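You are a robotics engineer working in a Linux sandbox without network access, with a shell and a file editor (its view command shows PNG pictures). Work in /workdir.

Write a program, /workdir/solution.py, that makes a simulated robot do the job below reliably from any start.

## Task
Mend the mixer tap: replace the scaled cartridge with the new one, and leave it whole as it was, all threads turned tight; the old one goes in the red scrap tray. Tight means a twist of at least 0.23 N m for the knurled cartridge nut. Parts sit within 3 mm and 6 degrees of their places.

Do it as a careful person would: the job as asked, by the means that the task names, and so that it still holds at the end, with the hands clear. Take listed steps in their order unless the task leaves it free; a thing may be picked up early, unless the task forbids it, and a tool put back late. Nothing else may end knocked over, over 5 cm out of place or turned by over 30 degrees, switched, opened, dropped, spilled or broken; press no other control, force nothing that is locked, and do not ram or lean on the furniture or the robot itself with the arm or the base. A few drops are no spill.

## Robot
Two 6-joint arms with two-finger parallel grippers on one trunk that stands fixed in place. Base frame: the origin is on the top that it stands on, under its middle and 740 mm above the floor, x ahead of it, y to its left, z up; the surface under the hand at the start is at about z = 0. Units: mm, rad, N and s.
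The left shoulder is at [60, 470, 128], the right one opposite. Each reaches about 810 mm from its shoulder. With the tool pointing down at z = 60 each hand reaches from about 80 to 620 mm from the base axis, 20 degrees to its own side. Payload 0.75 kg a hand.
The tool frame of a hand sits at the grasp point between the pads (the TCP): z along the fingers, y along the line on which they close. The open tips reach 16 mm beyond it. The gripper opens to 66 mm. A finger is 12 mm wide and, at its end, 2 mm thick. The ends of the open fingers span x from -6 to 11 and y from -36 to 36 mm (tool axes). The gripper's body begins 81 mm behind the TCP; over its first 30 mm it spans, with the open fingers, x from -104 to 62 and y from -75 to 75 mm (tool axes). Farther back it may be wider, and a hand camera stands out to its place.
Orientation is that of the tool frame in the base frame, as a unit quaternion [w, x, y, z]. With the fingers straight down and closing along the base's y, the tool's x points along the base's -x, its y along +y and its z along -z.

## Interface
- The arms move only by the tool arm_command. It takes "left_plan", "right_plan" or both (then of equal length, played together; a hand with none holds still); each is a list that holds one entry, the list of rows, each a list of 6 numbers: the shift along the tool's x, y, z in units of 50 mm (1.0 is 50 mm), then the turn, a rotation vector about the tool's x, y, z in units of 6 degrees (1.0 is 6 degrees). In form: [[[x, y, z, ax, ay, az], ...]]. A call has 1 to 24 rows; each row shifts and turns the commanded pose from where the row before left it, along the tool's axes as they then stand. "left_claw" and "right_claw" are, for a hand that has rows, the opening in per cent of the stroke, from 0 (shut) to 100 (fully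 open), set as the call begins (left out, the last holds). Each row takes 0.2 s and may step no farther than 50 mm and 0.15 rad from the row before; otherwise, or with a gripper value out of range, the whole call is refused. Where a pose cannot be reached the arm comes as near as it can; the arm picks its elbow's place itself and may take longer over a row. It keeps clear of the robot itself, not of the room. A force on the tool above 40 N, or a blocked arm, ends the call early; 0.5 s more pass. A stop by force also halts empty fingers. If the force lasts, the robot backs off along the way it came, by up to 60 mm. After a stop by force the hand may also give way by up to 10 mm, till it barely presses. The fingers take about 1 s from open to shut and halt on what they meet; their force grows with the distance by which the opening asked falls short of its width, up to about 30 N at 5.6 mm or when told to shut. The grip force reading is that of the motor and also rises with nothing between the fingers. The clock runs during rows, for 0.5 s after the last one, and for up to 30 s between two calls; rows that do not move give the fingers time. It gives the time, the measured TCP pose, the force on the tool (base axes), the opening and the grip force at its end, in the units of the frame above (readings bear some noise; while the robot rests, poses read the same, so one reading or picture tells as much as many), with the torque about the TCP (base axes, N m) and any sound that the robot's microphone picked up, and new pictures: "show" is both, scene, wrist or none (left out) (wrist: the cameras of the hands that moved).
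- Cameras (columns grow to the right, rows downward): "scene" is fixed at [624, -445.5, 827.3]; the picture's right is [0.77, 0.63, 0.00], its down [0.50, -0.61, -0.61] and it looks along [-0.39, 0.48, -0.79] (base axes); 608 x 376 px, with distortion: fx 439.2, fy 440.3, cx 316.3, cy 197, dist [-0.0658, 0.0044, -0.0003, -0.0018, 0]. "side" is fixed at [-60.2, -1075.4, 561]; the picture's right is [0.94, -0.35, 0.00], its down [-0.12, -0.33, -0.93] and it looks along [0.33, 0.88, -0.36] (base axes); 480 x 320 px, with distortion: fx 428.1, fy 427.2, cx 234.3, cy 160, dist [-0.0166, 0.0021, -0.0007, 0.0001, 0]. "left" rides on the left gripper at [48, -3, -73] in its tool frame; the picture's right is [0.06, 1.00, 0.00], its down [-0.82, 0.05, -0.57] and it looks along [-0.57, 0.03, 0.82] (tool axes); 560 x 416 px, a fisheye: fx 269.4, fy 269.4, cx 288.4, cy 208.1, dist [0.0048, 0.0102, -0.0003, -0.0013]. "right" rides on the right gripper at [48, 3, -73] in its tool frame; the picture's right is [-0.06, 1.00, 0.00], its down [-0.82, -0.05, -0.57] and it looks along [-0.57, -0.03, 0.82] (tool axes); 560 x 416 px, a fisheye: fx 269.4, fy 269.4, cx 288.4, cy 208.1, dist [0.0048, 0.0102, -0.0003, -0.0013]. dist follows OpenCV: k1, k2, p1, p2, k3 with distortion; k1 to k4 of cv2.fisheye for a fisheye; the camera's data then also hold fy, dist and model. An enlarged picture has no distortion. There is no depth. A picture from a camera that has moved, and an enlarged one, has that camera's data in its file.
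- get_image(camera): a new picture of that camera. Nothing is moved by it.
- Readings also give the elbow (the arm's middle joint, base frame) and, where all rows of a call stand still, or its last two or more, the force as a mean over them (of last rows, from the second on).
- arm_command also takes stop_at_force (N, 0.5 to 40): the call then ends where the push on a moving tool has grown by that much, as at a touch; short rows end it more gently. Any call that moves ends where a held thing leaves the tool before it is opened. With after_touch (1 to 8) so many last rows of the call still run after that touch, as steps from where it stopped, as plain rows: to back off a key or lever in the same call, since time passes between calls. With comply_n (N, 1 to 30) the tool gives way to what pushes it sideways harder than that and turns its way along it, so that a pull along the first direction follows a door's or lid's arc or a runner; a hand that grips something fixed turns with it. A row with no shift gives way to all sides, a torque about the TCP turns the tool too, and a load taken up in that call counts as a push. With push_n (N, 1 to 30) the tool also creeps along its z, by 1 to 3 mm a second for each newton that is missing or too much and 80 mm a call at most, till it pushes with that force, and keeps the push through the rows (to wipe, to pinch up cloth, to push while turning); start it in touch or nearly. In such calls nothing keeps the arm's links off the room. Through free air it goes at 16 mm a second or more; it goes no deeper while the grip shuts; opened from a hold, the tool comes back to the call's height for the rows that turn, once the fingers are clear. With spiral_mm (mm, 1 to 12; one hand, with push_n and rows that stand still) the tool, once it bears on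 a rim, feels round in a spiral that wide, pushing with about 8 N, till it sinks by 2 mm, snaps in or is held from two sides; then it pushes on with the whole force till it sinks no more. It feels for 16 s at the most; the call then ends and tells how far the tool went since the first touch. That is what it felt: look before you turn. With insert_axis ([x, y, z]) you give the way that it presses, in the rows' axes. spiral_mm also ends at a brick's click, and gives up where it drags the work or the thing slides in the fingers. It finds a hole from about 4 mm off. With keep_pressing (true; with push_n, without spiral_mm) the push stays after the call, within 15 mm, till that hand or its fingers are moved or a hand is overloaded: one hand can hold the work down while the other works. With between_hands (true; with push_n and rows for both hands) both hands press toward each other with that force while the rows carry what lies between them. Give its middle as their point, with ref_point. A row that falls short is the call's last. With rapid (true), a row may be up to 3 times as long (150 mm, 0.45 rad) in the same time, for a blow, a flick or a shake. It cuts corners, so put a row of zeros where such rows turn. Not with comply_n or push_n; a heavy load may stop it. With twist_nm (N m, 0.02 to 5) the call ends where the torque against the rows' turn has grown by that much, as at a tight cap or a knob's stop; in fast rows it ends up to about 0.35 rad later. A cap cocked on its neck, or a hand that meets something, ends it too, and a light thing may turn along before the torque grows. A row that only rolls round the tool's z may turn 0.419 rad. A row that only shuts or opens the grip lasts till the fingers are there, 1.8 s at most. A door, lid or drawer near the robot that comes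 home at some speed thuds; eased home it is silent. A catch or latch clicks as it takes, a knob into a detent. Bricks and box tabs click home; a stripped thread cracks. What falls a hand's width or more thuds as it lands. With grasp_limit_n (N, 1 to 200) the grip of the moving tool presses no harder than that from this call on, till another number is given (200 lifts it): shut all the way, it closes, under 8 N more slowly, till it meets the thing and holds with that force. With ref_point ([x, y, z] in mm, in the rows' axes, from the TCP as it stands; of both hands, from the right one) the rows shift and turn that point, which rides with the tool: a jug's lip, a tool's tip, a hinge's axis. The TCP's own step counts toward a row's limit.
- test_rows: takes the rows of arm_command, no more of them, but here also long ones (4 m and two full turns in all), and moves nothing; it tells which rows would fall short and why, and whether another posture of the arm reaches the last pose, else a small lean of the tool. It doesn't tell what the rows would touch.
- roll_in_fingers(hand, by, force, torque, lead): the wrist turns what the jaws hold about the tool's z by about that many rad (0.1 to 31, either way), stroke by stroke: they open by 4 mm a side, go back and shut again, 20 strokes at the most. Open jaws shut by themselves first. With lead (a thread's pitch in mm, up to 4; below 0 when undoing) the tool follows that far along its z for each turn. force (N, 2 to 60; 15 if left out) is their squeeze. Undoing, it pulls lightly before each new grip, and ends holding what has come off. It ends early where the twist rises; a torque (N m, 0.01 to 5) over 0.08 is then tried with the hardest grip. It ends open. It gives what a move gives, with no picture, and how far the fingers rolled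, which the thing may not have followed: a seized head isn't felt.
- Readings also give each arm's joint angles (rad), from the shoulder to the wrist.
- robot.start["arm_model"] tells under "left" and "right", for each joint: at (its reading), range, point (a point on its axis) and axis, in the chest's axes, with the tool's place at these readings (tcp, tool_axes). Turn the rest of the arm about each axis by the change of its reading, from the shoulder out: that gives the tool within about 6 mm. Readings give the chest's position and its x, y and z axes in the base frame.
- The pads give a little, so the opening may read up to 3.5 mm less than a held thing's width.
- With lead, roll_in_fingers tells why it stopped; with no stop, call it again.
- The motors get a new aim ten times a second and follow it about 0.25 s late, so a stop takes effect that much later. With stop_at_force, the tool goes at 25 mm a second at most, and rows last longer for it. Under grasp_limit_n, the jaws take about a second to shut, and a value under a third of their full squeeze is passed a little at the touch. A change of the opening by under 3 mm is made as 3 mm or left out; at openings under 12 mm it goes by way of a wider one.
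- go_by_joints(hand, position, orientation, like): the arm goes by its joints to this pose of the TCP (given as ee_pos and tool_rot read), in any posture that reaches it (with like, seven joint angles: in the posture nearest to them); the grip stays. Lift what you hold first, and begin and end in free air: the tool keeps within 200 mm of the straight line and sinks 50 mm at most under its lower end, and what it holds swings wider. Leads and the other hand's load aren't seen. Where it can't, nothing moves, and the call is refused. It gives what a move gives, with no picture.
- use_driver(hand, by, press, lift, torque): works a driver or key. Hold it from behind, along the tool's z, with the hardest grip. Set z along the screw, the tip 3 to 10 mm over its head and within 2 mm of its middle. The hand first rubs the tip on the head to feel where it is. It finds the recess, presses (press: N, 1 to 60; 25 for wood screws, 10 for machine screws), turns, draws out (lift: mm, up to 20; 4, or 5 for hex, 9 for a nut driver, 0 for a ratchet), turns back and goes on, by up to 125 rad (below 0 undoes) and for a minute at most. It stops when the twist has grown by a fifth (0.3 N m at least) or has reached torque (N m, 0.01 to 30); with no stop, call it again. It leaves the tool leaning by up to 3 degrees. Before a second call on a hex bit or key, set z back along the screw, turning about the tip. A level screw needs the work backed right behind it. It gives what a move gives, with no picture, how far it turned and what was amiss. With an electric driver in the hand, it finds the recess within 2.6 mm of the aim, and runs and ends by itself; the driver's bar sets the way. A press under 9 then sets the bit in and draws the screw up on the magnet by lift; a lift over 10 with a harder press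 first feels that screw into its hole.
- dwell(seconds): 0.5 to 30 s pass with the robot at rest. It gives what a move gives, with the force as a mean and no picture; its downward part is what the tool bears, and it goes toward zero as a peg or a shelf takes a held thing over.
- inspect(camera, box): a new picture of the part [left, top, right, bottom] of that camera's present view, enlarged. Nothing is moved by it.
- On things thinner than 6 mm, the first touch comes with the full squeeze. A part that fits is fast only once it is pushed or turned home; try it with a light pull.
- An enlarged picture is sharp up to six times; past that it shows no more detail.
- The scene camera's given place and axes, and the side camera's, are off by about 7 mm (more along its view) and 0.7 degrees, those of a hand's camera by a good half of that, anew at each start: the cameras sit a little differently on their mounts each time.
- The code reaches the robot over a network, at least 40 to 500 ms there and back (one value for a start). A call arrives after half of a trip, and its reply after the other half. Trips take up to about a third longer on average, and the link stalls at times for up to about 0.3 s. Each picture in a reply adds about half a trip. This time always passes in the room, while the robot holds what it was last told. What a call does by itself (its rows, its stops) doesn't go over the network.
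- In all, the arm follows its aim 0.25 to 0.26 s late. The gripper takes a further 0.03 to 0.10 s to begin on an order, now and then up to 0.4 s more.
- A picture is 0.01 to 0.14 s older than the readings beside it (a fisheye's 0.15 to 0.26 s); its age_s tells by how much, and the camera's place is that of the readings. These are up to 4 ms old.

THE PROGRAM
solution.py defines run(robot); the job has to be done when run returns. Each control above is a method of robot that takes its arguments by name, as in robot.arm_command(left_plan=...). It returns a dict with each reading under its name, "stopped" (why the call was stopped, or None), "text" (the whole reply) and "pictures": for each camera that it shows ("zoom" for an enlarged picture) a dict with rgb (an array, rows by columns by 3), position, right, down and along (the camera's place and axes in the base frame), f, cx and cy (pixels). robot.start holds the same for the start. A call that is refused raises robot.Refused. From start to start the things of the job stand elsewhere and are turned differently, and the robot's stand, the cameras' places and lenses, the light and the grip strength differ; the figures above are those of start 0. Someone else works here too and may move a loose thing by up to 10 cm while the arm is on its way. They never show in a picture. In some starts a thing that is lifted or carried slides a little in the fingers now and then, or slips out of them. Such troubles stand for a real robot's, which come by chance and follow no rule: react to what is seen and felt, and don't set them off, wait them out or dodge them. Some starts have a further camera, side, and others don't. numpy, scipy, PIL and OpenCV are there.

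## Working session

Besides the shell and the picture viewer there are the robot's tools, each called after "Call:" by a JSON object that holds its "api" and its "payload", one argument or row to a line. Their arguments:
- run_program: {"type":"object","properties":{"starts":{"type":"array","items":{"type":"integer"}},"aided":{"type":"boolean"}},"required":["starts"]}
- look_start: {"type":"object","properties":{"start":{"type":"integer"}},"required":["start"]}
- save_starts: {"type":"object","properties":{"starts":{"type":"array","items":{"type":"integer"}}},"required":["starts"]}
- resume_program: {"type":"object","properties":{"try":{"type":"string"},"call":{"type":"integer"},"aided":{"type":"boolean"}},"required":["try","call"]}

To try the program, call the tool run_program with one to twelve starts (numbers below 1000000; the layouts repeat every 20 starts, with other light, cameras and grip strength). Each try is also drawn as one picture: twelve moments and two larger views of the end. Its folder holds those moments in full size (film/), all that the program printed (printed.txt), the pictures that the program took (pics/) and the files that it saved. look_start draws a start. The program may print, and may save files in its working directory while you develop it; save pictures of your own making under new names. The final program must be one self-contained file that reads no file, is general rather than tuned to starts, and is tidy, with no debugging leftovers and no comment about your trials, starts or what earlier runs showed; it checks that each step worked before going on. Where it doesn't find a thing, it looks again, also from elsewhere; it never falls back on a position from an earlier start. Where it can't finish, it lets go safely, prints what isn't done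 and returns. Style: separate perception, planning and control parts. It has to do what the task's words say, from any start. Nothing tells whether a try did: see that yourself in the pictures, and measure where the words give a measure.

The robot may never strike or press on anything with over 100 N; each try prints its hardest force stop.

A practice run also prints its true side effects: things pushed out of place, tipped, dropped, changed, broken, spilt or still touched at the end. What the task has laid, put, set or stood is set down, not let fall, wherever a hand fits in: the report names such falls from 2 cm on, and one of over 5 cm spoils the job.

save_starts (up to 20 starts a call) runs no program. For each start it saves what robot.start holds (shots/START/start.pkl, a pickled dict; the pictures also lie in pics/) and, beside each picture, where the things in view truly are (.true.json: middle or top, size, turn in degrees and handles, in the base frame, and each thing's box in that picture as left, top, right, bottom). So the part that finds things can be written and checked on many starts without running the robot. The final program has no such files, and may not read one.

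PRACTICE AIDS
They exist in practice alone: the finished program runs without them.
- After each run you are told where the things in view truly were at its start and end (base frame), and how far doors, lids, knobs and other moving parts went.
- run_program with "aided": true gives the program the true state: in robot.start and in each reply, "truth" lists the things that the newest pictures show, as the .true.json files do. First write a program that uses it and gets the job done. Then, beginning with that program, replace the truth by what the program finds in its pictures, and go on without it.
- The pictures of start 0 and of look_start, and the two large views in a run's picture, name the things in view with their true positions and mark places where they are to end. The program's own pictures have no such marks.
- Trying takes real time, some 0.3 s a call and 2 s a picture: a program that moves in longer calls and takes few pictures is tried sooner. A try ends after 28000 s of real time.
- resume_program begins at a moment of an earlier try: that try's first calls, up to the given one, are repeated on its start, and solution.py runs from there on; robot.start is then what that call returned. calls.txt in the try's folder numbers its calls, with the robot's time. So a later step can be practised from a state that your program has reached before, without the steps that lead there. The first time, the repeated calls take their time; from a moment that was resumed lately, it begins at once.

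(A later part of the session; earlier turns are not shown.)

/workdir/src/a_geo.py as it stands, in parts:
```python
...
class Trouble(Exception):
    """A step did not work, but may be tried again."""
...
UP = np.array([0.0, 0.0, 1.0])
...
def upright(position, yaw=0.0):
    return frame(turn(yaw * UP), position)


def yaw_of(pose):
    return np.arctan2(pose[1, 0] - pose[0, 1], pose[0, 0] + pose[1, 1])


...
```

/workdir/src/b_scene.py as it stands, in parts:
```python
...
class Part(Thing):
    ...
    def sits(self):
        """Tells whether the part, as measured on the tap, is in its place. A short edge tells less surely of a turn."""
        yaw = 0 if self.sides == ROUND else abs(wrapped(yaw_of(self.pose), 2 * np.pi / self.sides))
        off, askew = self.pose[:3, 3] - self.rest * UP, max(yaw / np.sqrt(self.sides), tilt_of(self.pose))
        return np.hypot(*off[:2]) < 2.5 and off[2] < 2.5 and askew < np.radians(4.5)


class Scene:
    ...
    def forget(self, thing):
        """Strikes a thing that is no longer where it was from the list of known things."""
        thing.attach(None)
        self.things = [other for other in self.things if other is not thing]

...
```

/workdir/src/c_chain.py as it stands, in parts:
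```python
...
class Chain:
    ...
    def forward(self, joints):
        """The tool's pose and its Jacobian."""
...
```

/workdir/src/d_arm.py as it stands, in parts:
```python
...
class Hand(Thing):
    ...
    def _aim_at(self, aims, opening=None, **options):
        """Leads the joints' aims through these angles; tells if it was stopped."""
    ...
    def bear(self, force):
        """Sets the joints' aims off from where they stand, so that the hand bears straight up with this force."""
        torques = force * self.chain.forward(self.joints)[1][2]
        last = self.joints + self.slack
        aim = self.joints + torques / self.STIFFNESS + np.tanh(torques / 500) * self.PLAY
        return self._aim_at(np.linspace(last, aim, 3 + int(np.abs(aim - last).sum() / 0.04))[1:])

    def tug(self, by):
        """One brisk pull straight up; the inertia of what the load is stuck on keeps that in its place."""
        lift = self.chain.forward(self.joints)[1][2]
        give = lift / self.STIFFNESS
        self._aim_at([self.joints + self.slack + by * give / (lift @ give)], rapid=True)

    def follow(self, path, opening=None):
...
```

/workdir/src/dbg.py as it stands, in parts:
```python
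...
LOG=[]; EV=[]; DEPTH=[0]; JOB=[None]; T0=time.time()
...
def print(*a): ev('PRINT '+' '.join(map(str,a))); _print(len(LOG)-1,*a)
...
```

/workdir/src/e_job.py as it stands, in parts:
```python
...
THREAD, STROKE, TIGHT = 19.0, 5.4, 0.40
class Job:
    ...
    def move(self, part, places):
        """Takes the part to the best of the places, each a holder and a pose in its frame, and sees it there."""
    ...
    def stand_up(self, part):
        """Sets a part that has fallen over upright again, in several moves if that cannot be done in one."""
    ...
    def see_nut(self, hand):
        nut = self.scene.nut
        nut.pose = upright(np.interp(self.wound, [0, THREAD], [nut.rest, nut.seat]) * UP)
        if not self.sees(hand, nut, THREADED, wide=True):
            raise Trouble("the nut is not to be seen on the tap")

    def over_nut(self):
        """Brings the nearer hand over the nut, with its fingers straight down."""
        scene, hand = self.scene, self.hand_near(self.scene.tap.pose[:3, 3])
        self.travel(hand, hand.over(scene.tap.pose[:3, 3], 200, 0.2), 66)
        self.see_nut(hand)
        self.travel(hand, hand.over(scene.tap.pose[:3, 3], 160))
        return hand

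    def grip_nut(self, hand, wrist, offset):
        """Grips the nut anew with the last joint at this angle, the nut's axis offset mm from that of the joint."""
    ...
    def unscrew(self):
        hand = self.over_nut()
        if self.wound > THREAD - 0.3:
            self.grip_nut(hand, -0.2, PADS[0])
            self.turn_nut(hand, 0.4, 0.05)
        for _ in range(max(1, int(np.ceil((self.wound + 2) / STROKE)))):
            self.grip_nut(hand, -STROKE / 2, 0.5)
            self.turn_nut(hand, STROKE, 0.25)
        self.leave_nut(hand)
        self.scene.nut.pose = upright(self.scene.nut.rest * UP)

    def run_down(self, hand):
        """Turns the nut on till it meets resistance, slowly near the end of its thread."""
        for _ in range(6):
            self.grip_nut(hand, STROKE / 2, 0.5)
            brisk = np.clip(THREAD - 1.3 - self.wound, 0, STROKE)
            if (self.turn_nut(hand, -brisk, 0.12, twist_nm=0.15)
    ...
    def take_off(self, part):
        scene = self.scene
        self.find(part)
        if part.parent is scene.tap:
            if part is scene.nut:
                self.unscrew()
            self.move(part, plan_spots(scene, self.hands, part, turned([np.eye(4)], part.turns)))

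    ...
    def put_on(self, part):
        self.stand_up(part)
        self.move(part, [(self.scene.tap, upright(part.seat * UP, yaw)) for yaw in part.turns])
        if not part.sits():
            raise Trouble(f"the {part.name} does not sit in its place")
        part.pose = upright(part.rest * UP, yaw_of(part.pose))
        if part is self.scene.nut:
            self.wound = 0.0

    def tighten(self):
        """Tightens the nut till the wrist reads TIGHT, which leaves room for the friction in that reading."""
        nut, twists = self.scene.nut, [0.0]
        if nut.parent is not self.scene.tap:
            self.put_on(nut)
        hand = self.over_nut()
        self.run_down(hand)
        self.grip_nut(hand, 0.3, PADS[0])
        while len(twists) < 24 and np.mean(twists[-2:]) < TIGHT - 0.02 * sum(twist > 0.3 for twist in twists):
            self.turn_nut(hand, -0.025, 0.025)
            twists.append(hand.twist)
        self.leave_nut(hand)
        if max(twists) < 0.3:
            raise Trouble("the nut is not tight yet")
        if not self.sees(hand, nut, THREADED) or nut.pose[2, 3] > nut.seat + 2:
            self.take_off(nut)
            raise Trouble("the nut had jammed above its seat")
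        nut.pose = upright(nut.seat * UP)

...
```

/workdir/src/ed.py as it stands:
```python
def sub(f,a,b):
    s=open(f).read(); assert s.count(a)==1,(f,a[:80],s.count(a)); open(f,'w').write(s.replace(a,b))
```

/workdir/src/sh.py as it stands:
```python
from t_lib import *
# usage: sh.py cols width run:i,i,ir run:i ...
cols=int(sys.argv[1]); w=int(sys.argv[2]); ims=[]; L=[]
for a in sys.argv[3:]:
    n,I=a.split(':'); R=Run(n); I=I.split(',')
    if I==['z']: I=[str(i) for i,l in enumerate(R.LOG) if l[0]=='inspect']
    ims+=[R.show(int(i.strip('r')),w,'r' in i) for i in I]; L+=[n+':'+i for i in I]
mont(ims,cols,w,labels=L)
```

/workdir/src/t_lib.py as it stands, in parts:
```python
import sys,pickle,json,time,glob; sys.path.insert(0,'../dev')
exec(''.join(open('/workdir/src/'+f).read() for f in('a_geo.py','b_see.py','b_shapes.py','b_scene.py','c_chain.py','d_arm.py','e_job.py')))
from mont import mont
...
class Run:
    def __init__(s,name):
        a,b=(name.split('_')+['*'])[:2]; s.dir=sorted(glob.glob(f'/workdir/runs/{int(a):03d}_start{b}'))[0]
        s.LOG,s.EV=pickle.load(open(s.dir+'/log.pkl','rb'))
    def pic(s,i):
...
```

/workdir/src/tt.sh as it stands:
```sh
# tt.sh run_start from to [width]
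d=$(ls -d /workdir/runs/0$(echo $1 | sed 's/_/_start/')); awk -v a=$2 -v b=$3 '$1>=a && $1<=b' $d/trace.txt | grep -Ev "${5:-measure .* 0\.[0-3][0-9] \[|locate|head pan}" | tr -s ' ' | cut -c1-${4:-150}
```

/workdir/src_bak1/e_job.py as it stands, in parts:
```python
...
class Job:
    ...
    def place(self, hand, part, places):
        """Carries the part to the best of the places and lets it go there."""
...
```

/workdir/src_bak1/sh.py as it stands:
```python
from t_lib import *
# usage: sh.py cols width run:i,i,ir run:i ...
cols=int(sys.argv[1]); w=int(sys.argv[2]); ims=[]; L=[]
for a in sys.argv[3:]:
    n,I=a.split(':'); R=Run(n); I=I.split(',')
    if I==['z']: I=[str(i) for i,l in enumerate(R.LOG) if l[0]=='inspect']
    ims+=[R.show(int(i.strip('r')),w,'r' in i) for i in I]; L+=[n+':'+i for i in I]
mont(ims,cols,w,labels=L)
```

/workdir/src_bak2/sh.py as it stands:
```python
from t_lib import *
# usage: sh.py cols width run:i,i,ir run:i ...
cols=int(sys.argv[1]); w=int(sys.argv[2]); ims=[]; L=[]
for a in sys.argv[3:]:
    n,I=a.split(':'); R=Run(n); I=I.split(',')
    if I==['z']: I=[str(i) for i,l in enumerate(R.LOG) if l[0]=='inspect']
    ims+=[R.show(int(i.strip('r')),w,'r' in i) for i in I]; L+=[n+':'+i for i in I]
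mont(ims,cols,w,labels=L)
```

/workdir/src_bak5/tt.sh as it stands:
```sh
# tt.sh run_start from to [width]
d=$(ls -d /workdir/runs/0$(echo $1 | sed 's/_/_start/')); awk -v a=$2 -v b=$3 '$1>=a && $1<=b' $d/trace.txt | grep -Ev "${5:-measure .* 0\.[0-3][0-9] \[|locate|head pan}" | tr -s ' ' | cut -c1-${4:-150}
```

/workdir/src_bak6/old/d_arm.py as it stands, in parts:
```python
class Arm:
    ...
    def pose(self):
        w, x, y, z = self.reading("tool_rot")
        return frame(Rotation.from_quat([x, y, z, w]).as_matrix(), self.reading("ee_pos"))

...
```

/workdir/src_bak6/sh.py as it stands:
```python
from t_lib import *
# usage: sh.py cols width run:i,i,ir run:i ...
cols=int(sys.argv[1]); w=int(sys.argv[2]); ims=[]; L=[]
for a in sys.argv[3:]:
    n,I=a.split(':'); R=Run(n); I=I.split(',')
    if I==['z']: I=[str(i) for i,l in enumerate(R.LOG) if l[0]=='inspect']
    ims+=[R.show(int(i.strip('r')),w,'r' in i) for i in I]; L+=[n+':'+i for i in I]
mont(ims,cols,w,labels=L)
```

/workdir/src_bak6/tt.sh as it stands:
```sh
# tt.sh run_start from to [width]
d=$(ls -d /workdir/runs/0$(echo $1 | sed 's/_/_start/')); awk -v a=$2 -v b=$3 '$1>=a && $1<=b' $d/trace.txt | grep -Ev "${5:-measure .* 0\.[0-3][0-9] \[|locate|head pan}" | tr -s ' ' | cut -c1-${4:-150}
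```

```bash
cd /workdir/src; sh tt.sh 52_128 20 70 190 "locate|head pan|measure .* 0\.[0-3][0-9] \["; echo; sh tt.sh 52_128 455 480 150; echo;  sh tt.sh 52_128 535 580 150
```

```text
20 set_fingers(0) -> 39.0 at [ 0.2 -1.1 164. ]
21 bear(6) [ -0.8 -0.5 164.5] F-21
22 !! heard: pop
22 tug(50) [ 5.2 -3.6 180.7]
23 bear(0) [ 7.6 -5.4 162.6] F18
28 creep [ 0.1 -0.3 184.7] False: 8.7/-41/1.4[F18] 5.3/-40/0.6[F18] 3.2/-40/0.9[F12] 2.7/-38/1.1 3.2/-38/0.7
28 creep [ 5.5 -0.2 144.6] True: 0.0/-0/0.0[F19]
29 !! heard: thud
29 set_fingers(64) -> 63.9 at [ -8.6 1.7 144.8]
29 PRINT Trouble: the lever does not come free
29 recover()
30 set_fingers(66) -> 63.9 at [ -8.7 1.8 144.4]
36 creep [ -8.7 1.8 199.4] True: 0.0/-55/0.0 2.3/-48/1.0 0.2/-35/0.8 0.1/-24/0.8 0.7/-16/0.8 1.9/-2/0.7 2.3/1/0.4
36 move(lever)
36 pick(lever)
36 approach(left hand,lever,w39 z[ 0.2 -0.1 -1. ])
37 travel(left hand,[ 0.7 -0.7 207.6],64) miss [ 0. -2.1 5.2 -0.9 -0.2 0. ] q [ 0.99 0.52 0.93 -0.11 1.51 0.46]
40 PRINT Trouble: the lever is not where it was
40 recover()
41 set_fingers(66) -> 63.9 at [ 4.3 2.1 201.9]
41 seek_on_tap(left hand,lever)
42 travel(left hand,[ 3. -0.4 215. ]) miss [-1.6 1.9 -0.5 0.1 0.1 -0. ] q [ 0.96 0.42 1.06 -0.02 1.33 -0. ]
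45 follow_tap(camera)
45 measure tap 0.51 [11.8 -3.6 0. ] y10 t0.0 d[ 0.6 0.6 0. 0. 0. -0.6]
45 measure tap 0.49 [12.3 -3.2 0. ] y17 t0.0 d[0. 0. 0. 0. 0. 0.]
45 = [ 3.2 -0.2 0. ] y-1 t0.0
45 measure lever 0.41 [ 3.2 -0.2 152. ] y-1 t11.5 d[0. 0. 0. 0. 0. 0.]
45 seek(left hand,lever)
48 recognise(camera,lever) [-48. -60. 25.] False
49 recognise(camera,lever) [ -48. -132. 25.] False
50 recognise(camera,lever) [ 78. -135. 25.] False
51 recognise(camera,lever) [ 3.2 43.2 60. ] False
52 travel(left hand,[ -5.2 11.5 200. ],66) miss [ 0.5 -0.6 -0.4 0.2 -0.3 0.1] q [ 0.95 0.59 0.79 0.01 1.69 -0.03]
52 seek(left hand,lever)
55 recognise(camera,lever) [-48. -60. 25.] False
56 recognise(camera,lever) [15. 72. 25.] False
57 recognise(camera,lever) [90. 45. 25.] False
58 recognise(camera,lever) [ 3.3 43.3 60. ] False
62 travel(right hand,[ -60. -100. 200.],66) miss [ 1.3 -1.7 0.4 0.1 0.2 0.1] q [ 1.04 0.41 1.1 -0.05 1.63 -0.01]
62 seek(right hand,lever)
65 recognise(camera,lever) [-30. -69. 25.] False
66 recognise(camera,lever) [ 21. -72. 25.] False
67 measure lever 0.85 [-78.1 8.7 29. ] y-76 t90.0 d[ 0.8 0.5 0. 0. -0. -2.5]
67 recognise(camera,lever) [-90. -9. 25.] True
67 move(cover)
67 pick(cover)
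67 approach(left hand,cover,w47 z[ 0.1 -0.2 -1. ])

456 measure cover 0.82 [ 2.5 1. 106.9] y-2 t0.4 d[ 0.1 -0.4 -0.7 1.3 0.6 -0. ]
456 stand_up(lever)
456 move(lever)
456 pick(lever)
456 approach(left hand,lever,w8 z[ 0.3 -1. 0. ])
458 travel(left hand,[-100.6 48.6 85.7],32.5) miss [ 0.9 1.8 -2.6 0.7 0.1 0.1] q [0.99 0.16 1.91 0.3 0.72 2.45]
461 measure lever 0.47 [-78.1 8.7 29. ] y-76 t90.0 d[0. 0. 0. 0. 0. 0.]
461 PRINT Trouble: the lever is not where it was
461 recover()
462 set_fingers(57) -> 57.0 at [-101.8 47.9 85.5]
466 creep [-101.8 47.9 125.5] True: 0.0/-40/0.0 1.2/-27/1.7 2.2/-18/0.1 0.7/-6/0.3 0.4/1/0.4
466 stand_up(lever)
468 travel(left hand,[-78.1 8.7 200. ],66) miss [ 0.4 0.9 0. -0.2 -0.1 0.2] q [ 1.08 0.48 0.98 0. 1.69 -0.03]
468 seek(left hand,lever)
471 measure lever 0.51 [-96. 68.9 9. ] y95 t0.0 d[ 0.3 0.3 0. 0. 0. -36.5]
471 measure lever 0.51 [-96. 68.9 9. ] y95 t0.0 d[-0.2 -1.1 0. 0. 0. 3.4]
471 measure lever 0.44 [-96.7 69.8 9. ] y97 t0.0 d[0. 0. 0. 0. 0. 0.]
471 measure lever 0.75 [-79.7 31.9 29. ] y86 t90.0 d[ 0.2 -1.1 0. -0. -0. -3.4]
471 measure lever 0.70 [-79.5 28.9 29. ] y86 t90.0 d[-0.5 -1.2 0. 0. -0. 2.3]
471 measure lever 0.44 [-83.9 27.8 29. ] y73 t90.0 d[0. 0. 0. 0. 0. 0.]
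471 measure lever 0.46 [-108.2 27.7 29. ] y99 t90.0 d[0. 0. 0. 0. 0. 0.]
471 measure lever 0.58 [-101.7 28.4 29. ] y103 t90.0 d[-0.7 0. 0. -0. 0. -1.2]
471 measure lever 0.96 [-96.1 68.8 31. ] y0 t180.0 d[ 0.2 0.2 0. -0. 0. -36.3]
471 measure lever 0.96 [-96.1 68.8 31. ] y-90 t180.0 d[ 0.6 -1. 0. 0. -0. -2.1]
471 measure lever 0.96 [-96.1 68.8 31. ] y0 t180.0 d[-0.2 0.8 0. 0. 0. 3.6]
471 recognise(camera,lever) [-81. 39. 25.] True
471 move(lever)
471 pick(lever)
471 approach(left hand,lever,w39 z[-0.3 0.2 0.9])
473 travel(left hand,[-96.3 69.1 82. ],64) miss [-0.1 0.4 -0.7 0.1 -0. 0.4] q [ 1.05 0.12 1.96 -0.03 0.7 0.06]
476 measure lever 0.70 [-96.1 69.1 31. ] y0 t180.0 d[-0. 0.3 0. 0. 0. 0.5]
478 creep [-96.3 69.4 45. ] True: 0.7/38/0.9 0.7/19/0.2 0.2/-1/0.2
480 measure lever 0.75 [-95.8 69.2 31. ] y0 t180.0 d[ 0.3 0.1 0. -0. 0. 0.1]

535 creep [-22.6 232.8 106.7] True: 0.0/-18/0.0 0.5/-10/0.8 0.2/-2/0.2 0.2/-0/0.2
536 creep [-22.6 232.7 143.7] True: 0.0/-37/0.0 1.3/1/0.2
539 travel(left hand,[-39.7 200.1 200. ],66) miss [-0.4 -0.1 -0.1 -0.2 -0. -0. ] q [ 0.73 0.02 1.64 -0. 1.5 -0.03]
539 seek(left hand,lever)
542 measure lever 0.86 [-35.8 207.2 9. ] y-119 t0.0 d[0.8 1.2 0. 0. 0. 1.1]
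542 measure lever 0.86 [-35.8 207.2 9. ] y-119 t0.0 d[-1.7 0.6 0. 0. 0. -4.6]
542 measure lever 0.86 [-35.8 207.2 9. ] y-119 t0.0 d[ -0.4 -0.4 0. 0. 0. -10.3]
542 measure lever 0.40 [-35.5 240.9 29. ] y-121 t90.0 d[0. 0. 0. 0. 0. 0.]
542 measure lever 0.65 [-33.8 207.4 31. ] y180 t180.0 d[ 0.8 1.4 0. -0. 0. 0.7]
542 measure lever 0.55 [-32.2 205.3 31. ] y0 t180.0 d[-0.1 0.6 0. 0. 0. -3. ]
542 measure lever 0.60 [-36. 207.3 31. ] y0 t180.0 d[ 1.1 -0.2 0. 0. 0. 3.4]
542 recognise(camera,lever) [-42. 219. 25.] True
542 move(lever)
542 pick(lever)
542 approach(left hand,lever,w39 z[ 0.2 -0.1 -1. ])
544 travel(left hand,[-36.3 206.7 87. ],64) miss [ 0.6 -0. 1.1 -0. 0. 0.3] q [ 0.57 0.14 1.91 0.27 1.16 -1.9 ]
547 measure lever 0.84 [-35.6 206.1 9. ] y-119 t0.0 d[ 0.1 -1.1 0. 0. 0. 0.2]
549 creep [-36.2 205.5 50. ] True: 1.9/35/0.7 0.7/16/0.2 0.8/-0/0.3
551 measure lever 0.86 [-35.4 205.7 9. ] y-119 t0.0 d[ 0.2 -0.4 0. 0. 0. 0.3]
554 creep [-35.9 205.2 32. ] True: 0.9/17/0.3 1.1/12/0.3 0.5/6/0.3 0.4/0/0.2
555 set_fingers(0) -> 38.1 at [-37.4 205. 30.8]
557 creep [-35.4 205.7 64. ] True: 1.0/-55/0.0 4.7/-27/0.6 1.8/-1/0.5
560 travel(left hand,[ 3.9 0.5 206.8]) miss [-0.3 -1.3 -0.1 -0.2 -0.3 -0.2] q [ 1. 0.55 0.86 -0.15 1.56 0.7 ]
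563 measure lever 0.81 [ 2.2 2.5 184.7] y-3 t1.0 d[ 0.1 0.2 -0. -0.1 -0.2 1.6] inhand [4. 0.1 7.5]
563 insert(left hand,[ 0. 0. 145.])
566 creep [ 2.4 1.3 169. ] True: 1.2/16/1.8 0.5/9/1.3 1.3/3/1.2 0.6/-1/1.6
568 measure lever 0.83 [ 2.4 1.1 166.8] y-0 t1.6 d[ 0. 0. -0. 0.1 0. -0.1] inhand [4. 0.1 7.5]
570 creep [ 2.4 1.3 162. ] True: 0.2/5/1.7 0.2/3/1.9 0.3/-1/2.2
574 creep [ 2.4 1.3 145.5] False: 0.3/16/2.2 0.4/14/2.0 0.6/12/2.1[F13] 0.7/12/1.9[F15]
575 !! the left tool went since the first touch: [-0.3, 0.4, -11.2] | stopped in row 8 (left hand): it sank and bears again, or is held from two sides
575 press(6) {'spiral_mm': 3} [ 2.2 2. 146.3] y-0 t2.1
576 set_fingers(64) -> 64.1 at [ 5. 0.1 167.5]
579 creep [ 5. 0.1 185.5] True: 0.0/-18/0.0 2.1/-12/0.6 0.9/-2/0.5 0.8/-1/0.3
580 creep [ 4.3 -0.3 206.8] True: 0.0/-22/0.0 1.3/3/0.8
```

```bash
cd /workdir/src; cat t26.py; python3 - <<'E'
from t_lib import *
R=Run('52_128')
for i in range(20,31):
    l=R.LOG[i]; r=l[2]
    print(i,r['clock'],np.sum(np.array(l[1]['left_plan'][0])*[50,50,50,6,6,6],0),len(l[1]['left_plan'][0]),r['left_ee_pos'],r['left_contact_force'],r['left_opening'],np.array(r['left_joint angles']).tolist(),r.get('heard'))
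print(R.LOG[22][2]['text']); print(R.LOG[23][2]['text'])
E
for d in ../runs/052* ../runs/051* ; do echo $d $(grep -E -A1 " tug\(" $d/trace.txt | tr -s ' ' | tr '\n' ' ' | cut -c1-200); done
```

```text
import glob,re
for d in sorted(glob.glob('/workdir/runs/0[345]*_start*')):
    n=int(d.split('/')[-1][:3])
    if n<35: continue
    try: L=[' '.join(l.split()) for l in open(d+'/trace.txt')]
    except: continue
    for k,l in enumerate(L):
        if 'bear(6)' in l:
            out=[]; z0=float(re.findall(r'[-\d.]+',L[k-1 if 'set_fingers' in L[k-1] else k-2].split('[')[1])[2]); p0=[float(x) for x in re.findall(r'[-\d.]+',l.split('[')[1].split(']')[0])]
            for m in L[k-1:k+8]:
                if '!!' in m: out.append('POP'*('pop' in m)+'STOP'*('force on' in m)+'LEFT'*('left the tool' in m))
                elif 'tug(' in m or 'bear(' in m:
                    p=[float(x) for x in re.findall(r'[-\d.]+',m.split('[')[1].split(']')[0])]; out.append('%s dz%.0f xy%.0f %s'%(m.split()[1],p[2]-z0,((p[0]-p0[0])**2+(p[1]-p0[1])**2)**.5,m.split(']')[1].strip()))
                elif 'creep' in m: out.append('creep '+m.split(']',1)[1].split(':')[0]); break
            print(d.split('/')[-1].replace('start',''),' | '.join(o for o in out if o))
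20 46.2 [0. 0. 0. 0. 0. 0.] 2 [370.9, 31.0, 164.4] [3.7, -4.2, 3.8] 39.0 [0.993, 0.527, 0.0, 1.035, -0.105, 1.403, 0.475] None
21 47.8 [ -6.72  -0.78 -24.24   1.07  -2.84  -0.03] 3 [369.9, 31.5, 164.9] [-6.8, 11.5, -21.2] 39.2 [0.993, 0.527, 0.0, 1.031, -0.105, 1.41, 0.478] None
22 48.9 [-17.5   -0.1  -49.2    2.34  -6.39  -0.49] 1 [376.0, 28.3, 181.0] [17.6, -27.6, -12.2] 39.2 [0.991, 0.525, 0.0, 0.986, -0.117, 1.422, 0.466] pop
23 51.4 [17.7   1.66 50.59 -3.22  6.56  0.93] 5 [378.3, 26.6, 163.0] [1.5, -3.0, 17.9] 38.1 [0.993, 0.562, 0.0, 0.981, -0.124, 1.422, 0.463] None
24 53.0 [  6.56   0.46 -11.42   1.11   0.18  -0.7 ] 3 [376.2, 31.4, 164.1] [15.0, -20.6, 17.5] 38.0 [0.986, 0.545, 0.0, 1.005, -0.108, 1.421, 0.471] None
25 54.4 [  2.33  -2.49 -10.7    1.5   -0.25   0.26] 2 [374.4, 31.3, 164.6] [19.2, -24.9, 11.8] 38.0 [0.981, 0.538, 0.0, 1.016, -0.089, 1.415, 0.468] None
26 55.7 [  1.6   -2.93 -10.34   0.49  -0.82   0.65] 2 [368.7, 31.7, 166.2] [14.3, -18.9, 5.1] 38.0 [0.99, 0.527, 0.0, 1.025, -0.087, 1.422, 0.466] None
27 57.3 [-4.05  1.37 -9.29 -0.26 -1.91 -0.15] 2 [368.0, 31.9, 166.3] [16.4, -23.5, 0.2] 38.0 [0.993, 0.522, 0.0, 1.035, -0.096, 1.414, 0.466] None
28 59.1 [ 7.33 -0.31 35.18  0.    0.    0.  ] 4 [375.5, 32.2, 164.2] [15.3, -18.5, 19.1] 38.0 [0.986, 0.48, 0.0, 1.122, -0.112, 1.297, 0.482] None
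29 60.8 [0. 0. 0. 0. 0. 0.] 2 [361.9, 34.1, 145.2] [0.3, 0.2, 3.4] 63.9 [1.002, 0.492, 0.0, 1.157, -0.103, 1.309, 0.478] thud
30 62.2 [0. 0. 0. 0. 0. 0.] 2 [361.8, 34.2, 144.8] [-0.4, 0.3, 2.1] 63.9 [1.002, 0.494, 0.0, 1.157, -0.103, 1.309, 0.478] None
clock: 48.9
left_ee_pos: [376.0, 28.3, 181.0]
left_tool_rot: [0.117, 0.26, 0.958, -0.025]
left_contact_force: [17.6, -27.6, -12.2]
left_wrist_torque: [-0.01, 0.09, -0.02]
left_opening: 39.2
left_finger_force: 33.2
left_joint angles: [0.991, 0.525, 0.0, 0.986, -0.117, 1.422, 0.466]
left_elbow: [171.0, 301.0, 358.0]
right_ee_pos: [389.1, -437.0, 237.0]
right_tool_rot: [0.009, -0.017, 1.0, -0.018]
right_contact_force: [4.7, 0.4, 0.9]
right_wrist_torque: [0.04, 0.08, -0.02]
right_opening: 66.0
right_finger_force: 0.1
right_joint angles: [0.122, -0.103, 0.0, 1.66, -0.038, 1.573, 0.087]
right_elbow: [88.0, -467.0, 433.1]
left joints allow a turn about the tool's z of: [3.491, -2.443]
chest position: [0.1, -0.1, 128.0]
chest axes: [[1.0, 0.0, 0.0], [0.0, 1.0, 0.0], [0.0, 0.0, 1.0]]
heard: pop
clock: 51.4
left_ee_pos: [378.3, 26.6, 163.0]
left_tool_rot: [0.107, 0.264, 0.959, -0.012]
left_contact_force: [1.5, -3.0, 17.9]
left_wrist_torque: [-0.1, -0.13, 0.04]
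left_opening: 38.1
left_finger_force: 33.3
left_joint angles: [0.993, 0.562, 0.0, 0.981, -0.124, 1.422, 0.463]
left_elbow: [175.1, 294.1, 350.2]
right_ee_pos: [389.0, -437.0, 237.1]
right_tool_rot: [0.008, -0.017, 1.0, -0.018]
right_contact_force: [-2.4, -0.6, -2.2]
right_wrist_torque: [0.1, -0.27, 0.03]
right_opening: 66.0
right_finger_force: 0.0
right_joint angles: [0.122, -0.103, 0.0, 1.66, -0.038, 1.573, 0.087]
right_elbow: [88.0, -467.0, 433.1]
left joints allow a turn about the tool's z of: [3.491, -2.443]
chest position: [0.1, -0.1, 128.0]
chest axes: [[1.0, 0.0, 0.0002], [0.0, 1.0, 0.0], [-0.0002, 0.0, 1.0]]
../runs/052_start120 23 tug(50) [ 3.1 -3.2 224.4] 24 bear(0) [ 2.2 -2.6 224.3] F-3
../runs/052_start121 23 tug(50) [ 4.5 -2.1 174.8] 24 bear(0) [ 4.5 -1.7 174.6] F5
../runs/052_start122 21 tug(50) [ 8.4 -6.1 227.8] 22 bear(0) [ 7.9 -5.4 227.1] F-4
../runs/052_start123
../runs/052_start124 22 tug(50) [ 4.4 -4.6 225. ] 23 bear(0) [ 4.4 -4.6 225.5] F-1
../runs/052_start125 21 tug(50) [ 4.9 -6.3 223.5] 22 bear(0) [ 4.6 -5.1 224.5] F-7
../runs/052_start126 21 tug(50) [ 3.5 -3.2 176.7] 22 bear(0) [ 3.5 -3.2 176.6] F6
../runs/052_start127 22 tug(50) [ 4.3 -4.9 222.4] 23 bear(0) [ 4.2 -5.2 221.6] F2
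../runs/052_start128 22 tug(50) [ 5.2 -3.6 180.7] 23 bear(0) [ 7.6 -5.4 162.6] F18
../runs/052_start129 21 tug(50) [ 3.8 -1.7 177.2] 22 bear(0) [ 3.8 -1.8 177.1] F6
../runs/052_start130 21 tug(50) [ 6.8 -3.2 224.6] 22 bear(0) [ 6.4 -3.4 221.9] F3
../runs/052_start131 24 tug(50) [ 4.2 -4.8 223.3] 25 bear(0) [ 4.1 -6.1 224.5] F1
../runs/051_start107 21 tug(50) [ 2.7 -2.9 179.1] 22 bear(0) [ 2.8 -2.7 178.9] F5 -- 125 tug(50) [ 5.7 -4.7 178.9] 126 !! stopped in row 2 (left hand): the force on the tool passed its limit at 40 N (the readings are from
../runs/051_start113 21 tug(50) [ 3.3 -5.6 182.5] 22 bear(0) [ 3.3 -5.7 182.4] F1 -- 125 tug(50) [ 8. -4.6 219.7] 126 bear(0) [ 7.4 -3.6 226.6] F-0 -- 223 tug(50) [ 11.7 -4.3 221.4] 224 bear(0) [ 11.6 -3.9 222.6] F2 -- 31
../runs/051_start115 34 tug(50) [ 6.6 -5.7 170. ] 35 bear(0) [ 7.1 -5.7 169.8] F0 -- 74 tug(75) [ 8.4 -9.7 178.2] 75 bear(0) [ 8.5 -9.2 177.9] F3 -- 181 tug(50) [ 12.2 -8.4 171.1] 182 bear(0) [ 12.8 -8.6 171.3] F-3 -- 207
../runs/051_start95 25 tug(50) [ 6.3 -6.7 226.2] 26 bear(0) [ 6.3 -7.2 226.2] F0 -- 123 tug(50) [ 7.5 -5.9 222. ] 124 bear(0) [ 7.1 -6.4 222.2] F-1 -- 318 tug(50) [ 7.8 -7.6 190.3] 319 bear(0) [ 8.2 -7.4 194.6] F1
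```

```bash
cd /workdir/src; python3 - <<'E'
from t_lib import *
import os
for d in sorted(glob.glob('/workdir/runs/0[45]*')):
    if not os.path.exists(d+'/log.pkl'): continue
    n=d.split('/')[-1].replace('start','')
    if int(n[:3])<44: continue
    try: R=Run(n)
    except Exception as e: continue
    for i,l in enumerate(R.LOG):
        if l[1].get('rapid'):
            h='left' if 'left_plan' in l[1] else 'right'
            z0=R.LOG[i-2][2][h+'_ee_pos'][2]; dz=l[2][h+'_ee_pos'][2]-z0
            if dz>30: continue
            s=''
            for j in (i,i+1,i+2,i+3):
                m=R.LOG[j]; r=m[2]
                if h+'_plan' not in m[1]: break
                s+=' | cmd%4.0f dz%4.0f F%s %s%s dt%.1f'%(-50*np.sum(np.array(m[1][h+'_plan'][0])[:,2]),r[h+'_ee_pos'][2]-z0,np.round(r[h+'_contact_force']).astype(int),r.get('heard') or '','STOP'*bool(r['stopped']),r['clock']-R.LOG[j-1][2]['clock'])
            print(n,i,s)
E
```

```text
044_107 21  | cmd  49 dz  12 F[ 3 -5  8] popSTOP dt1.2 | cmd  -0 dz  12 F[ 2 -5  7]  dt1.0 | cmd  11 dz  22 F[-4  4 -3]  dt1.3 | cmd  10 dz  33 F[-8 14 -9]  dt1.1
044_97 21  | cmd  51 dz  12 F[ 22 -30 -14] pop dt1.1 | cmd -54 dz  18 F[ 1 -1  4]  dt2.0 | cmd  11 dz  24 F[-8 12 -7]  dt1.7 | cmd  10 dz  33 F[-6  9 -6]  dt1.6
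047_109 21  | cmd  49 dz  11 F[-3  5  2] popSTOP dt1.4 | cmd   0 dz  11 F[-3  4  1]  dt1.3 | cmd  11 dz  19 F[-7 10 -6]  dt1.5 | cmd  10 dz  28 F[-5  8 -8]  dt1.4
047_114 22  | cmd  50 dz  17 F[-3 10 -3] popSTOP dt1.4 | cmd  -0 dz  17 F[-2 11 -5]  dt1.0 | cmd  11 dz  23 F[-4 11 -7]  dt1.3 | cmd  10 dz  33 F[-4 12 -7]  dt1.1
049_107 22  | cmd  49 dz  11 F[ 2 -2  7] popSTOP dt1.2 | cmd  -0 dz  11 F[ 2 -2  6]  dt1.0 | cmd  10 dz  14 F[-4  8 -7]  dt0.9 | cmd  10 dz  29 F[-8 15 -8]  dt1.2
049_109 23  | cmd  49 dz  12 F[-3  4  1] popSTOP dt1.5 | cmd  -0 dz  12 F[-2  2  2]  dt1.3 | cmd  10 dz  19 F[-7 10 -7]  dt1.4 | cmd  10 dz  28 F[-6 10 -7]  dt1.4
050_113 21  | cmd  50 dz  13 F[-4  7 -1] popSTOP dt1.3 | cmd  -0 dz  13 F[-5  9 -1]  dt1.0 | cmd  11 dz  22 F[-4  8 -6]  dt1.2 | cmd  10 dz  29 F[-3  5 -7]  dt1.1
050_115 34  | cmd  49 dz   5 F[ 5 -7  4] STOP dt1.4 | cmd  -0 dz   5 F[ 4 -6  1]  dt1.2 | cmd  12 dz   7 F[  1   1 -12]  dt1.4 | cmd  10 dz   9 F[-10  17 -23]  dt1.1
051_107 21  | cmd  49 dz  14 F[ 1 -1  6] popSTOP dt1.3 | cmd  -0 dz  14 F[0 0 5]  dt1.0 | cmd  11 dz  20 F[-6  9 -7]  dt1.2 | cmd  10 dz  34 F[-7 14 -8]  dt1.2
051_107 125  | cmd  49 dz  12 F[ 18 -32 -13] pop dt0.8 | cmd -53 dz  12 F[ 2 -4  7] STOP dt0.8 | cmd  11 dz  21 F[-5 12 -8]  dt1.1 | cmd  10 dz  32 F[-7 13 -8]  dt1.0
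051_107 344  | cmd  49 dz   3 F[ 12 -21 -27]  dt1.0 | cmd -62 dz   3 F[ 5 -9  6] STOP dt0.6 | cmd  -4 dz   3 F[  9 -14  11]  dt1.0 | cmd  -3 dz   3 F[0 1 5]  dt1.0
051_107 369  | cmd  75 dz  26 F[ 2 -3  3] popSTOP dt1.1 | cmd   0 dz  26 F[-1  2  1]  dt0.9 | cmd  13 dz  32 F[-8 14 -8]  dt1.4 | cmd   8 dz  42 F[-10  17  -8]  dt1.0
051_113 21  | cmd  50 dz  17 F[-1  2  0] popSTOP dt1.3 | cmd  -0 dz  17 F[-2  1  1]  dt1.0 | cmd  11 dz  24 F[-4 10 -6]  dt1.3 | cmd  10 dz  35 F[-6 11 -7]  dt1.1
051_115 34  | cmd  49 dz   2 F[ 4 -6 -2] STOP dt1.5 | cmd  -0 dz   2 F[ 4 -6  0]  dt1.1 | cmd  -0 dz   2 F[ 4 -5  0]  dt1.2 | cmd   0 dz   2 F[-4  8 -8]  dt1.1
051_115 74  | cmd  74 dz  12 F[-4  8 -3] popSTOP dt1.3 | cmd  -0 dz  12 F[-2  4  3]  dt1.1 | cmd  11 dz  18 F[-4  8 -6]  dt1.4 | cmd  10 dz  26 F[-4  6 -8]  dt1.4
051_115 181  | cmd  49 dz   3 F[ 12 -23 -28]  dt1.0 | cmd -62 dz   3 F[ 2 -3 -3]  dt2.0 | cmd  -8 dz   3 F[-2  6  0]  dt1.1 | cmd  -2 dz   3 F[ 2 -2  5]  dt1.2
051_115 207  | cmd  75 dz  28 F[0 2 0] popSTOP dt1.3 | cmd  -0 dz  28 F[0 1 3]  dt1.1 | cmd  13 dz  36 F[-6 13 -6]  dt1.6 | cmd   4 dz  41 F[-4  8 -4]  dt1.2
051_115 307  | cmd  49 dz   0 F[ 2 -3  5] STOP dt1.4 | cmd  -0 dz   0 F[ 1 -4  3]  dt1.2 | cmd  -0 dz   1 F[0 1 0]  dt1.5 | cmd  -0 dz   1 F[1 0 0]  dt1.2
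051_115 327  | cmd  75 dz  16 F[0 1 2] popSTOP dt1.3 | cmd  -0 dz  15 F[-1  2  2]  dt1.2 | cmd  11 dz  22 F[-6 11 -6]  dt1.3 | cmd  10 dz  33 F[-6 11 -7]  dt1.4
051_115 424  | cmd  49 dz  11 F[ 11 -18 -30]  dt1.1 | cmd -56 dz   1 F[  0   1 -11]  dt1.7 | cmd  -0 dz   4 F[ 0  0 -6]  dt1.6 | cmd  -0 dz   5 F[ 0  0 -4]  dt1.2
051_115 445  | cmd  74 dz  11 F[ 14 -25 -27]  dt0.9 | cmd -63 dz   1 F[ 6 -8 -4]  dt1.8 | cmd  -0 dz   1 F[ 5 -6 -1]  dt1.5 | cmd  -0 dz   2 F[ 2 -5 -2]  dt1.2
051_115 465  | cmd 100 dz  12 F[-2  5  1] popSTOP dt1.2 | cmd  -0 dz  11 F[ 2 -4  4]  dt1.1 | cmd  13 dz  14 F[ -6  10 -12]  dt1.4 | cmd  10 dz  28 F[-9 14 -8]  dt1.2
051_95 318  | cmd  48 dz  23 F[ 13 -24 -10] pop dt0.9 | cmd -42 dz  28 F[-1  3  1]  dt1.5 | cmd  12 dz  33 F[-8 15 -8]  dt1.7 | cmd   6 dz  41 F[-8 16 -8]  dt1.0
052_121 23  | cmd  50 dz   7 F[ 1 -2  6] popSTOP dt1.5 | cmd  -0 dz   6 F[ 0 -2  5]  dt1.2 | cmd  10 dz  14 F[-5 11 -8]  dt1.3 | cmd  10 dz  24 F[-6 10 -8]  dt1.4
052_126 21  | cmd  50 dz  11 F[ 4 -5  7] popSTOP dt1.2 | cmd  -0 dz  10 F[ 4 -5  6]  dt1.0 | cmd  11 dz  19 F[-8 13 -8]  dt1.3 | cmd  10 dz  26 F[-6  8 -8]  dt1.0
052_128 22  | cmd  49 dz  17 F[ 18 -28 -12] pop dt1.1 | cmd -51 dz  -1 F[ 2 -3 18]  dt2.5 | cmd  11 dz  -0 F[ 15 -21  18]  dt1.6 | cmd  11 dz   0 F[ 19 -25  12]  dt1.4
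052_129 21  | cmd  49 dz  12 F[ 4 -4  7] popSTOP dt1.3 | cmd  -0 dz  11 F[ 2 -4  6]  dt1.1 | cmd  11 dz  21 F[-7 11 -7]  dt1.2 | cmd  10 dz  30 F[-5  8 -8]  dt1.3
```

```bash
cd /workdir/src; sh tt.sh 52_126 26 52 170 "locate|head pan|measure .* 0\.[0-3][0-9] \["; echo; sh tt.sh 52_126 192 232 170 "locate|head pan|measure .* 0\.[0-3][0-9] \["; python3 sh.py 3 500 52_126:41,41r,44r,199,202,202r
```

```text
26 creep [ -0.2 -0.9 184.6] True: 2.6/-29/0.9 0.9/-21/0.9 1.2/-14/1.0 0.2/-2/1.3 0.3/3/1.3[F-9]
28 travel(left hand,[ 61.6 278.5 85.3]) miss [-0.3 0.3 -1. 0.4 0.1 0.1] q [ 0.42 0.05 2. 0.08 1.05 -0.08]
31 measure lever 0.67 [ 58.7 277.9 58.5] y-1 t2.1 d[-0.2 -0.4 3.3 -0. 1.6 0.8] inhand [ 2.3 0.1 10.9]
33 creep [ 60. 280. 23.] True: 2.5/35/2.2 1.8/15/1.0 3.1/-3/0.5
35 creep [ 60. 280. 8.5] True: 3.1/12/0.5 1.1/6/0.7 0.8/1/0.8
36 set_fingers(64) -> 64.0 at [ 60.9 278.9 33. ]
38 creep [ 60.9 278.9 51. ] True: 0.0/-18/0.0 0.7/-9/1.1 1.1/0/1.6
39 creep [ 60.1 279.6 88.1] True: 0.0/-37/0.0 1.9/0/0.4
41 measure lever 0.49 [ 60.7 279.7 9.9] y0 t0.8 d[0. 0. 0. 0. 0. 0.]
44 measure lever 0.48 [ 60.7 279.7 9.9] y0 t0.8 d[0. 0. 0. 0. 0. 0.]
44 PRINT Trouble: the lever is not where it was put
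44 recover()
45 set_fingers(66) -> 64.0 at [ 58.9 278.9 89.3]
46 travel(left hand,[ 60.7 279.7 200. ],66) miss [ 1.2 -1.2 3.4 0.1 -0.5 -0.2] q [ 0.41 0.01 1.65 0.08 1.53 -0.06]
46 seek(left hand,lever)
49 measure lever 0.81 [ 55.6 280.9 9. ] y-1 t0.0 d[-0.4 -1.1 0. 0. 0. -1.5]
49 measure lever 0.83 [ 55.7 280.8 9. ] y-1 t0.0 d[-0.2 -0.3 0. 0. 0. 5.2]
49 measure lever 0.83 [ 55.6 280.8 9. ] y-1 t0.0 d[ 0.1 0.5 0. 0. 0. 10.9]
49 measure lever 0.64 [ 55.8 280.8 31. ] y180 t180.0 d[-2.2 -1.2 0. 0. -0. -0.9]
49 measure lever 0.51 [ 58.4 278.4 31. ] y176 t180.0 d[ 2.5 -0.7 0. 0. 0. 2.7]
49 measure lever 0.63 [ 55.8 280.7 31. ] y-90 t180.0 d[ 0.1 0. 0. 0. -0. 21.9]
49 recognise(camera,lever) [ 39. 288. 25.] True
49 move(cover)
49 pick(cover)
49 approach(left hand,cover,w47 z[-0. -0.1 -1. ])
51 travel(left hand,[ 2.4 -4.8 201.3],66) miss [ 1.2 -1.2 1.3 -0. 0.2 0.1] q [ 0.97 0.51 0.92 0.13 1.66 -0.61]

195 travel(right hand,[ 2.4 0.3 200.5],32) miss [-2.1 0. 2.3 0.6 0.6 -0. ] q [ 1.03 0.53 0.95 0.17 1.32 -0.51]
198 measure old cartridge 0.76 [ 2. 1.9 100.4] y3 t0.8 d[ 0.1 1.4 -0.6 0.8 0. 2.9]
199 creep [ 2. 1.5 177.9] True: 5.6/20/2.7 0.4/1/1.2
201 measure old cartridge 0.80 [ 2. 1.7 100.8] y1 t0.8 d[ 0. -0.2 0.4 -0. 0. -1.6]
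204 creep [ 2. 1.3 160.3] True: 0.1/18/1.9 0.3/9/1.6 0.6/6/1.5 0.6/-3/1.6
205 set_fingers(0) -> 16.9 at [ 1.4 1. 155.3]
205 PRINT Trouble: the fingers did not close squarely on the old cartridge
205 recover()
206 set_fingers(41.9) -> 41.9 at [ 1.3 0.9 155.2]
209 creep [ 1.3 0.9 190.2] True: 0.0/-35/0.0 2.0/-25/0.7 0.4/-9/0.2 0.2/-0/0.2
209 move(old cartridge)
209 pick(old cartridge)
209 approach(right hand,old cartridge,w7 z[ 0. 0.4 -0.9])
210 travel(right hand,[ 2. 1.3 200.3],32) miss [ 0.2 -0.1 -1.7 -0.2 0.2 0. ] q [ 1.04 0.51 0.96 0.19 1.31 -0.53]
213 measure old cartridge 0.80 [ 2. 1.8 100.5] y-3 t1.0 d[-0.6 -0.2 -0.3 0.2 0.3 -4. ]
215 creep [ 2. 1.4 177.9] True: 0.6/25/4.3 1.3/4/0.5 0.4/-0/0.1
217 measure old cartridge 0.80 [ 2.1 1.4 100.7] y-5 t0.6 d[ 0. -0.3 0.3 -0.4 -0.2 -1.6]
221 creep [ 2. 1. 160.2] True: 0.4/18/1.6 0.2/17/0.6 0.7/8/0.3 1.2/1/0.5 0.5/1/0.3
222 set_fingers(0) -> 6.8 at [ 2.5 1.7 160.6]
226 creep [ 2.1 1.4 106.7] True: 1.1/-6/0.9 1.0/-6/0.7 0.9/-2/0.7 1.0/-2/0.7 0.9/1/0.8
229 creep [ 2.1 1.4 140.7] True: 0.9/-33/0.8 3.2/-22/1.5 2.9/-15/1.3 1.3/-1/1.8
231 travel(right hand,[ -65.7 -202.2 127.9]) miss [-1.4 -1.3 -1.1 -0.3 0.3 0.1] q [ 1. -0.18 2.16 0.01 0.74 -0.02]Traceback (most recent call last):
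  File "/workdir/src/sh.py", line 7, in <module>
    ims+=[R.show(int(i.strip('r')),w,'r' in i) for i in I]; L+=[n+':'+i for i in I]
          ~~~~~~^^^^^^^^^^^^^^^^^^^^^^^^^^^^^^
  File "/workdir/src/t_lib.py", line 43, in show
    sc,cam=s.state(i); p=s.pic(i)[1]
           ~~~~~~~^^^
  File "/workdir/src/t_lib.py", line 37, in state
    return sc,cams[s.LOG[i][1]['camera']]
                   ~~~~~~~~~~~^^^^^^^^^^
KeyError: 'camera'
```

View /workdir/v/a.png

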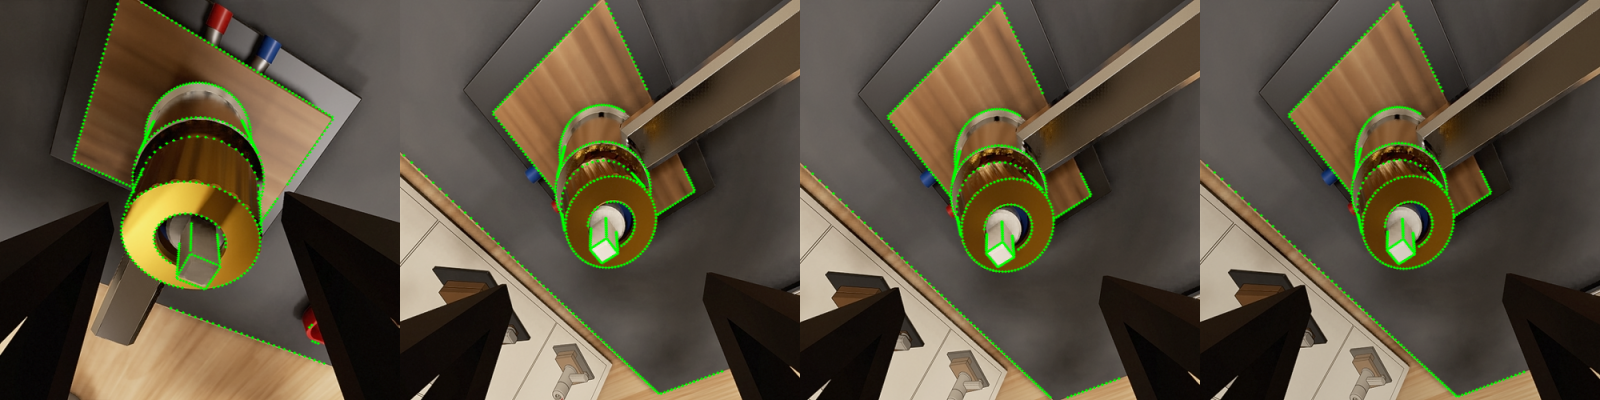

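```bash
cd /workdir/src; python3 - <<'E'
from ed import sub
sub('d_arm.py','''        """One brisk pull straight up; the inertia of what the load is stuck on keeps that in its place."""
        lift = self.chain.forward(self.joints)[1][2]
        give = lift / self.STIFFNESS
        self._aim_at([self.joints + self.slack + by * give / (lift @ give)], rapid=True)
''','''        """One brisk, short pull straight up; the inertia of what the load is stuck on keeps that in its place."""
        lift = self.chain.forward(self.joints)[1][2]
        give, aim = lift / self.STIFFNESS, self.joints + self.slack
        self._aim_at([aim + share * by * give / (lift @ give) for share in (1, 1, 1, 1, 1, 0.5, 0, 0)], rapid=True)
''')
sub('e_job.py','''            raise Trouble("the nut is not to be seen on the tap")
''','''            self.scene.forget(nut)
            raise Trouble("the nut is not where its thread would have it")
''')
sub('e_job.py','''        hand = self.over_nut()
        if self.wound > THREAD - 0.3:
''','''        nut = self.scene.nut
        self.wound = min(self.wound, np.interp(nut.pose[2, 3] - 1.5, [nut.seat, nut.rest], [THREAD, 0]))
        hand = self.over_nut()
        if self.wound > THREAD - 0.3:
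''')
sub('e_job.py','''        self.scene.nut.pose = upright(self.scene.nut.rest * UP)

    def run_down(self, hand):
        """Turns the nut on till it meets resistance, slowly near the end of its thread."""
        for _ in range(6):
            self.grip_nut(hand, STROKE / 2, 0.5)
''','''        nut.pose = upright(nut.rest * UP)

    def run_down(self, hand):
        """Turns the nut on under a light push till it meets resistance, slowly near the end of its thread."""
        for _ in range(6):
            self.grip_nut(hand, STROKE / 2, 0.5)
            hand.bear(-2)
''')
sub('e_job.py','''            if part is scene.nut:
                self.unscrew()
''','''            if part is scene.nut and part.pose[2, 3] < part.rest + 1:
                self.unscrew()
''')
sub('e_job.py','''        self.stand_up(part)
        self.move(part, [(self.scene.tap, upright(part.seat * UP, yaw)) for yaw in part.turns])
''','''        if part is self.scene.nut:
            self.wound = 0.0
        self.stand_up(part)
        self.move(part, [(self.scene.tap, upright(part.seat * UP, yaw)) for yaw in part.turns])
''')
sub('e_job.py','''        part.pose = upright(part.rest * UP, yaw_of(part.pose))
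        if part is self.scene.nut:
            self.wound = 0.0
''','''        part.pose = upright(part.rest * UP, yaw_of(part.pose))
''')
sub('e_job.py','''        if nut.parent is not self.scene.tap:
            self.put_on(nut)
''','''        if nut not in self.scene.things:
            self.take_off(nut)
        if nut.parent is not self.scene.tap or not nut.sits():
            self.put_on(nut)
''')
E
awk 'length>120' *.py | grep -v "^ *#" | wc -l; awk 'length>120{print FILENAME": "FNR}' a_geo.py b_*.py c_chain.py d_arm.py e_job.py; cat x9.py mx.sh my.sh; head -30 x6.py; ls ../runs/052_start122; head -5 ../runs/052_start122/calls.txt
```

```text
129

# practice harness: takes the lever off and snaps it on again, several times
def test(s):
    sc=s.scene
    try:
        s.attempt(s.survey); s.attempt(s.find,sc.tray); s.attempt(s.find,sc.new)
        for k in range(4):
            s.tugs=0; s.attempt(s.take_off,sc.lever); print('OFF tugs',s.tugs,'tap',where(sc.tap)); s.attempt(s.put_on,sc.lever); s.attempt(s.press_home)
    except Fatal as e: print('FATAL',e)
    s.attempt(s.withdraw)
Job.run=test
# mx.sh "parts" count seed
cd /workdir/src; (cat dbg.py x6.py; echo "PARTS,COUNT,SEED=$1,$2,$3") > /tmp/x.py; sh mk.sh /tmp/x.py
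# my.sh drops count seed
cd /workdir/src; (cat dbg.py x8.py; echo "DROPS,COUNT,SEED=$1,$2,$3") > /tmp/x.py; sh mk.sh /tmp/x.py

NAMES={'lever':'mixer lever','cover':'cartridge cover','nut':'knurled cartridge nut','old cartridge':'scaled cartridge','new cartridge':'new cartridge'}
DROP={}; CARRY=[None]
_bring=Job.bring_over
def bring(s,hand,places):
    if 'rng' not in DROP:
        rng=DROP['rng']=np.random.default_rng(int(abs(s.robot.start['left_ee_pos'][0])*100)+SEED); DROP['todo']={n:int(rng.integers(0,2)) if 'cart' not in n else 0 for n in rng.choice(PARTS,COUNT,replace=False)}
    n=hand.load.name
    if n in DROP['todo']:
        DROP['todo'][n]-=1
        if DROP['todo'][n]==-1: CARRY[0]=hand
    try: return _bring(s,hand,places)
    finally: CARRY[0]=None
Job.bring_over=bring
_call=Hand.call
def call(s,control,**k):
    if control=='arm_command' and CARRY[0] is s:
        CARRY[0]=None; p=s.side+'_plan'; rows=k[p][0]; n=max(1,int(len(rows)*DROP['rng'].uniform(.15,.85)))
        _call(s,control,**{p:[rows[:n]]}); _call(s,control,**{p:[[[0]*6]*3],s.side+'_claw':min(100,(s.load.width+20)/.66)})
        r=_call(s,control,**{p:[[[0]*6]*8],s.side+'_claw':0}); t=[x for x in s.robot.get_image(camera='scene').get('truth',[]) if x['name']==NAMES[s.load.name]]
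        print('DROP',s.load.name,*([carry(s.base,t[0]['centre']).round(),'tilt',t[0]['tilt']] if t else ['?']))
        return dict(r,stopped='left')
    return _call(s,control,**k)
Hand.call=call
calls.txt
film
film.png
log.pkl
pics
printed.txt
solution.py
trace.txt
1 6.3 s dwell
2 6.4 s get_image
3 7.1 s inspect
4 9.4 s dwell
5 9.5 s get_image
```

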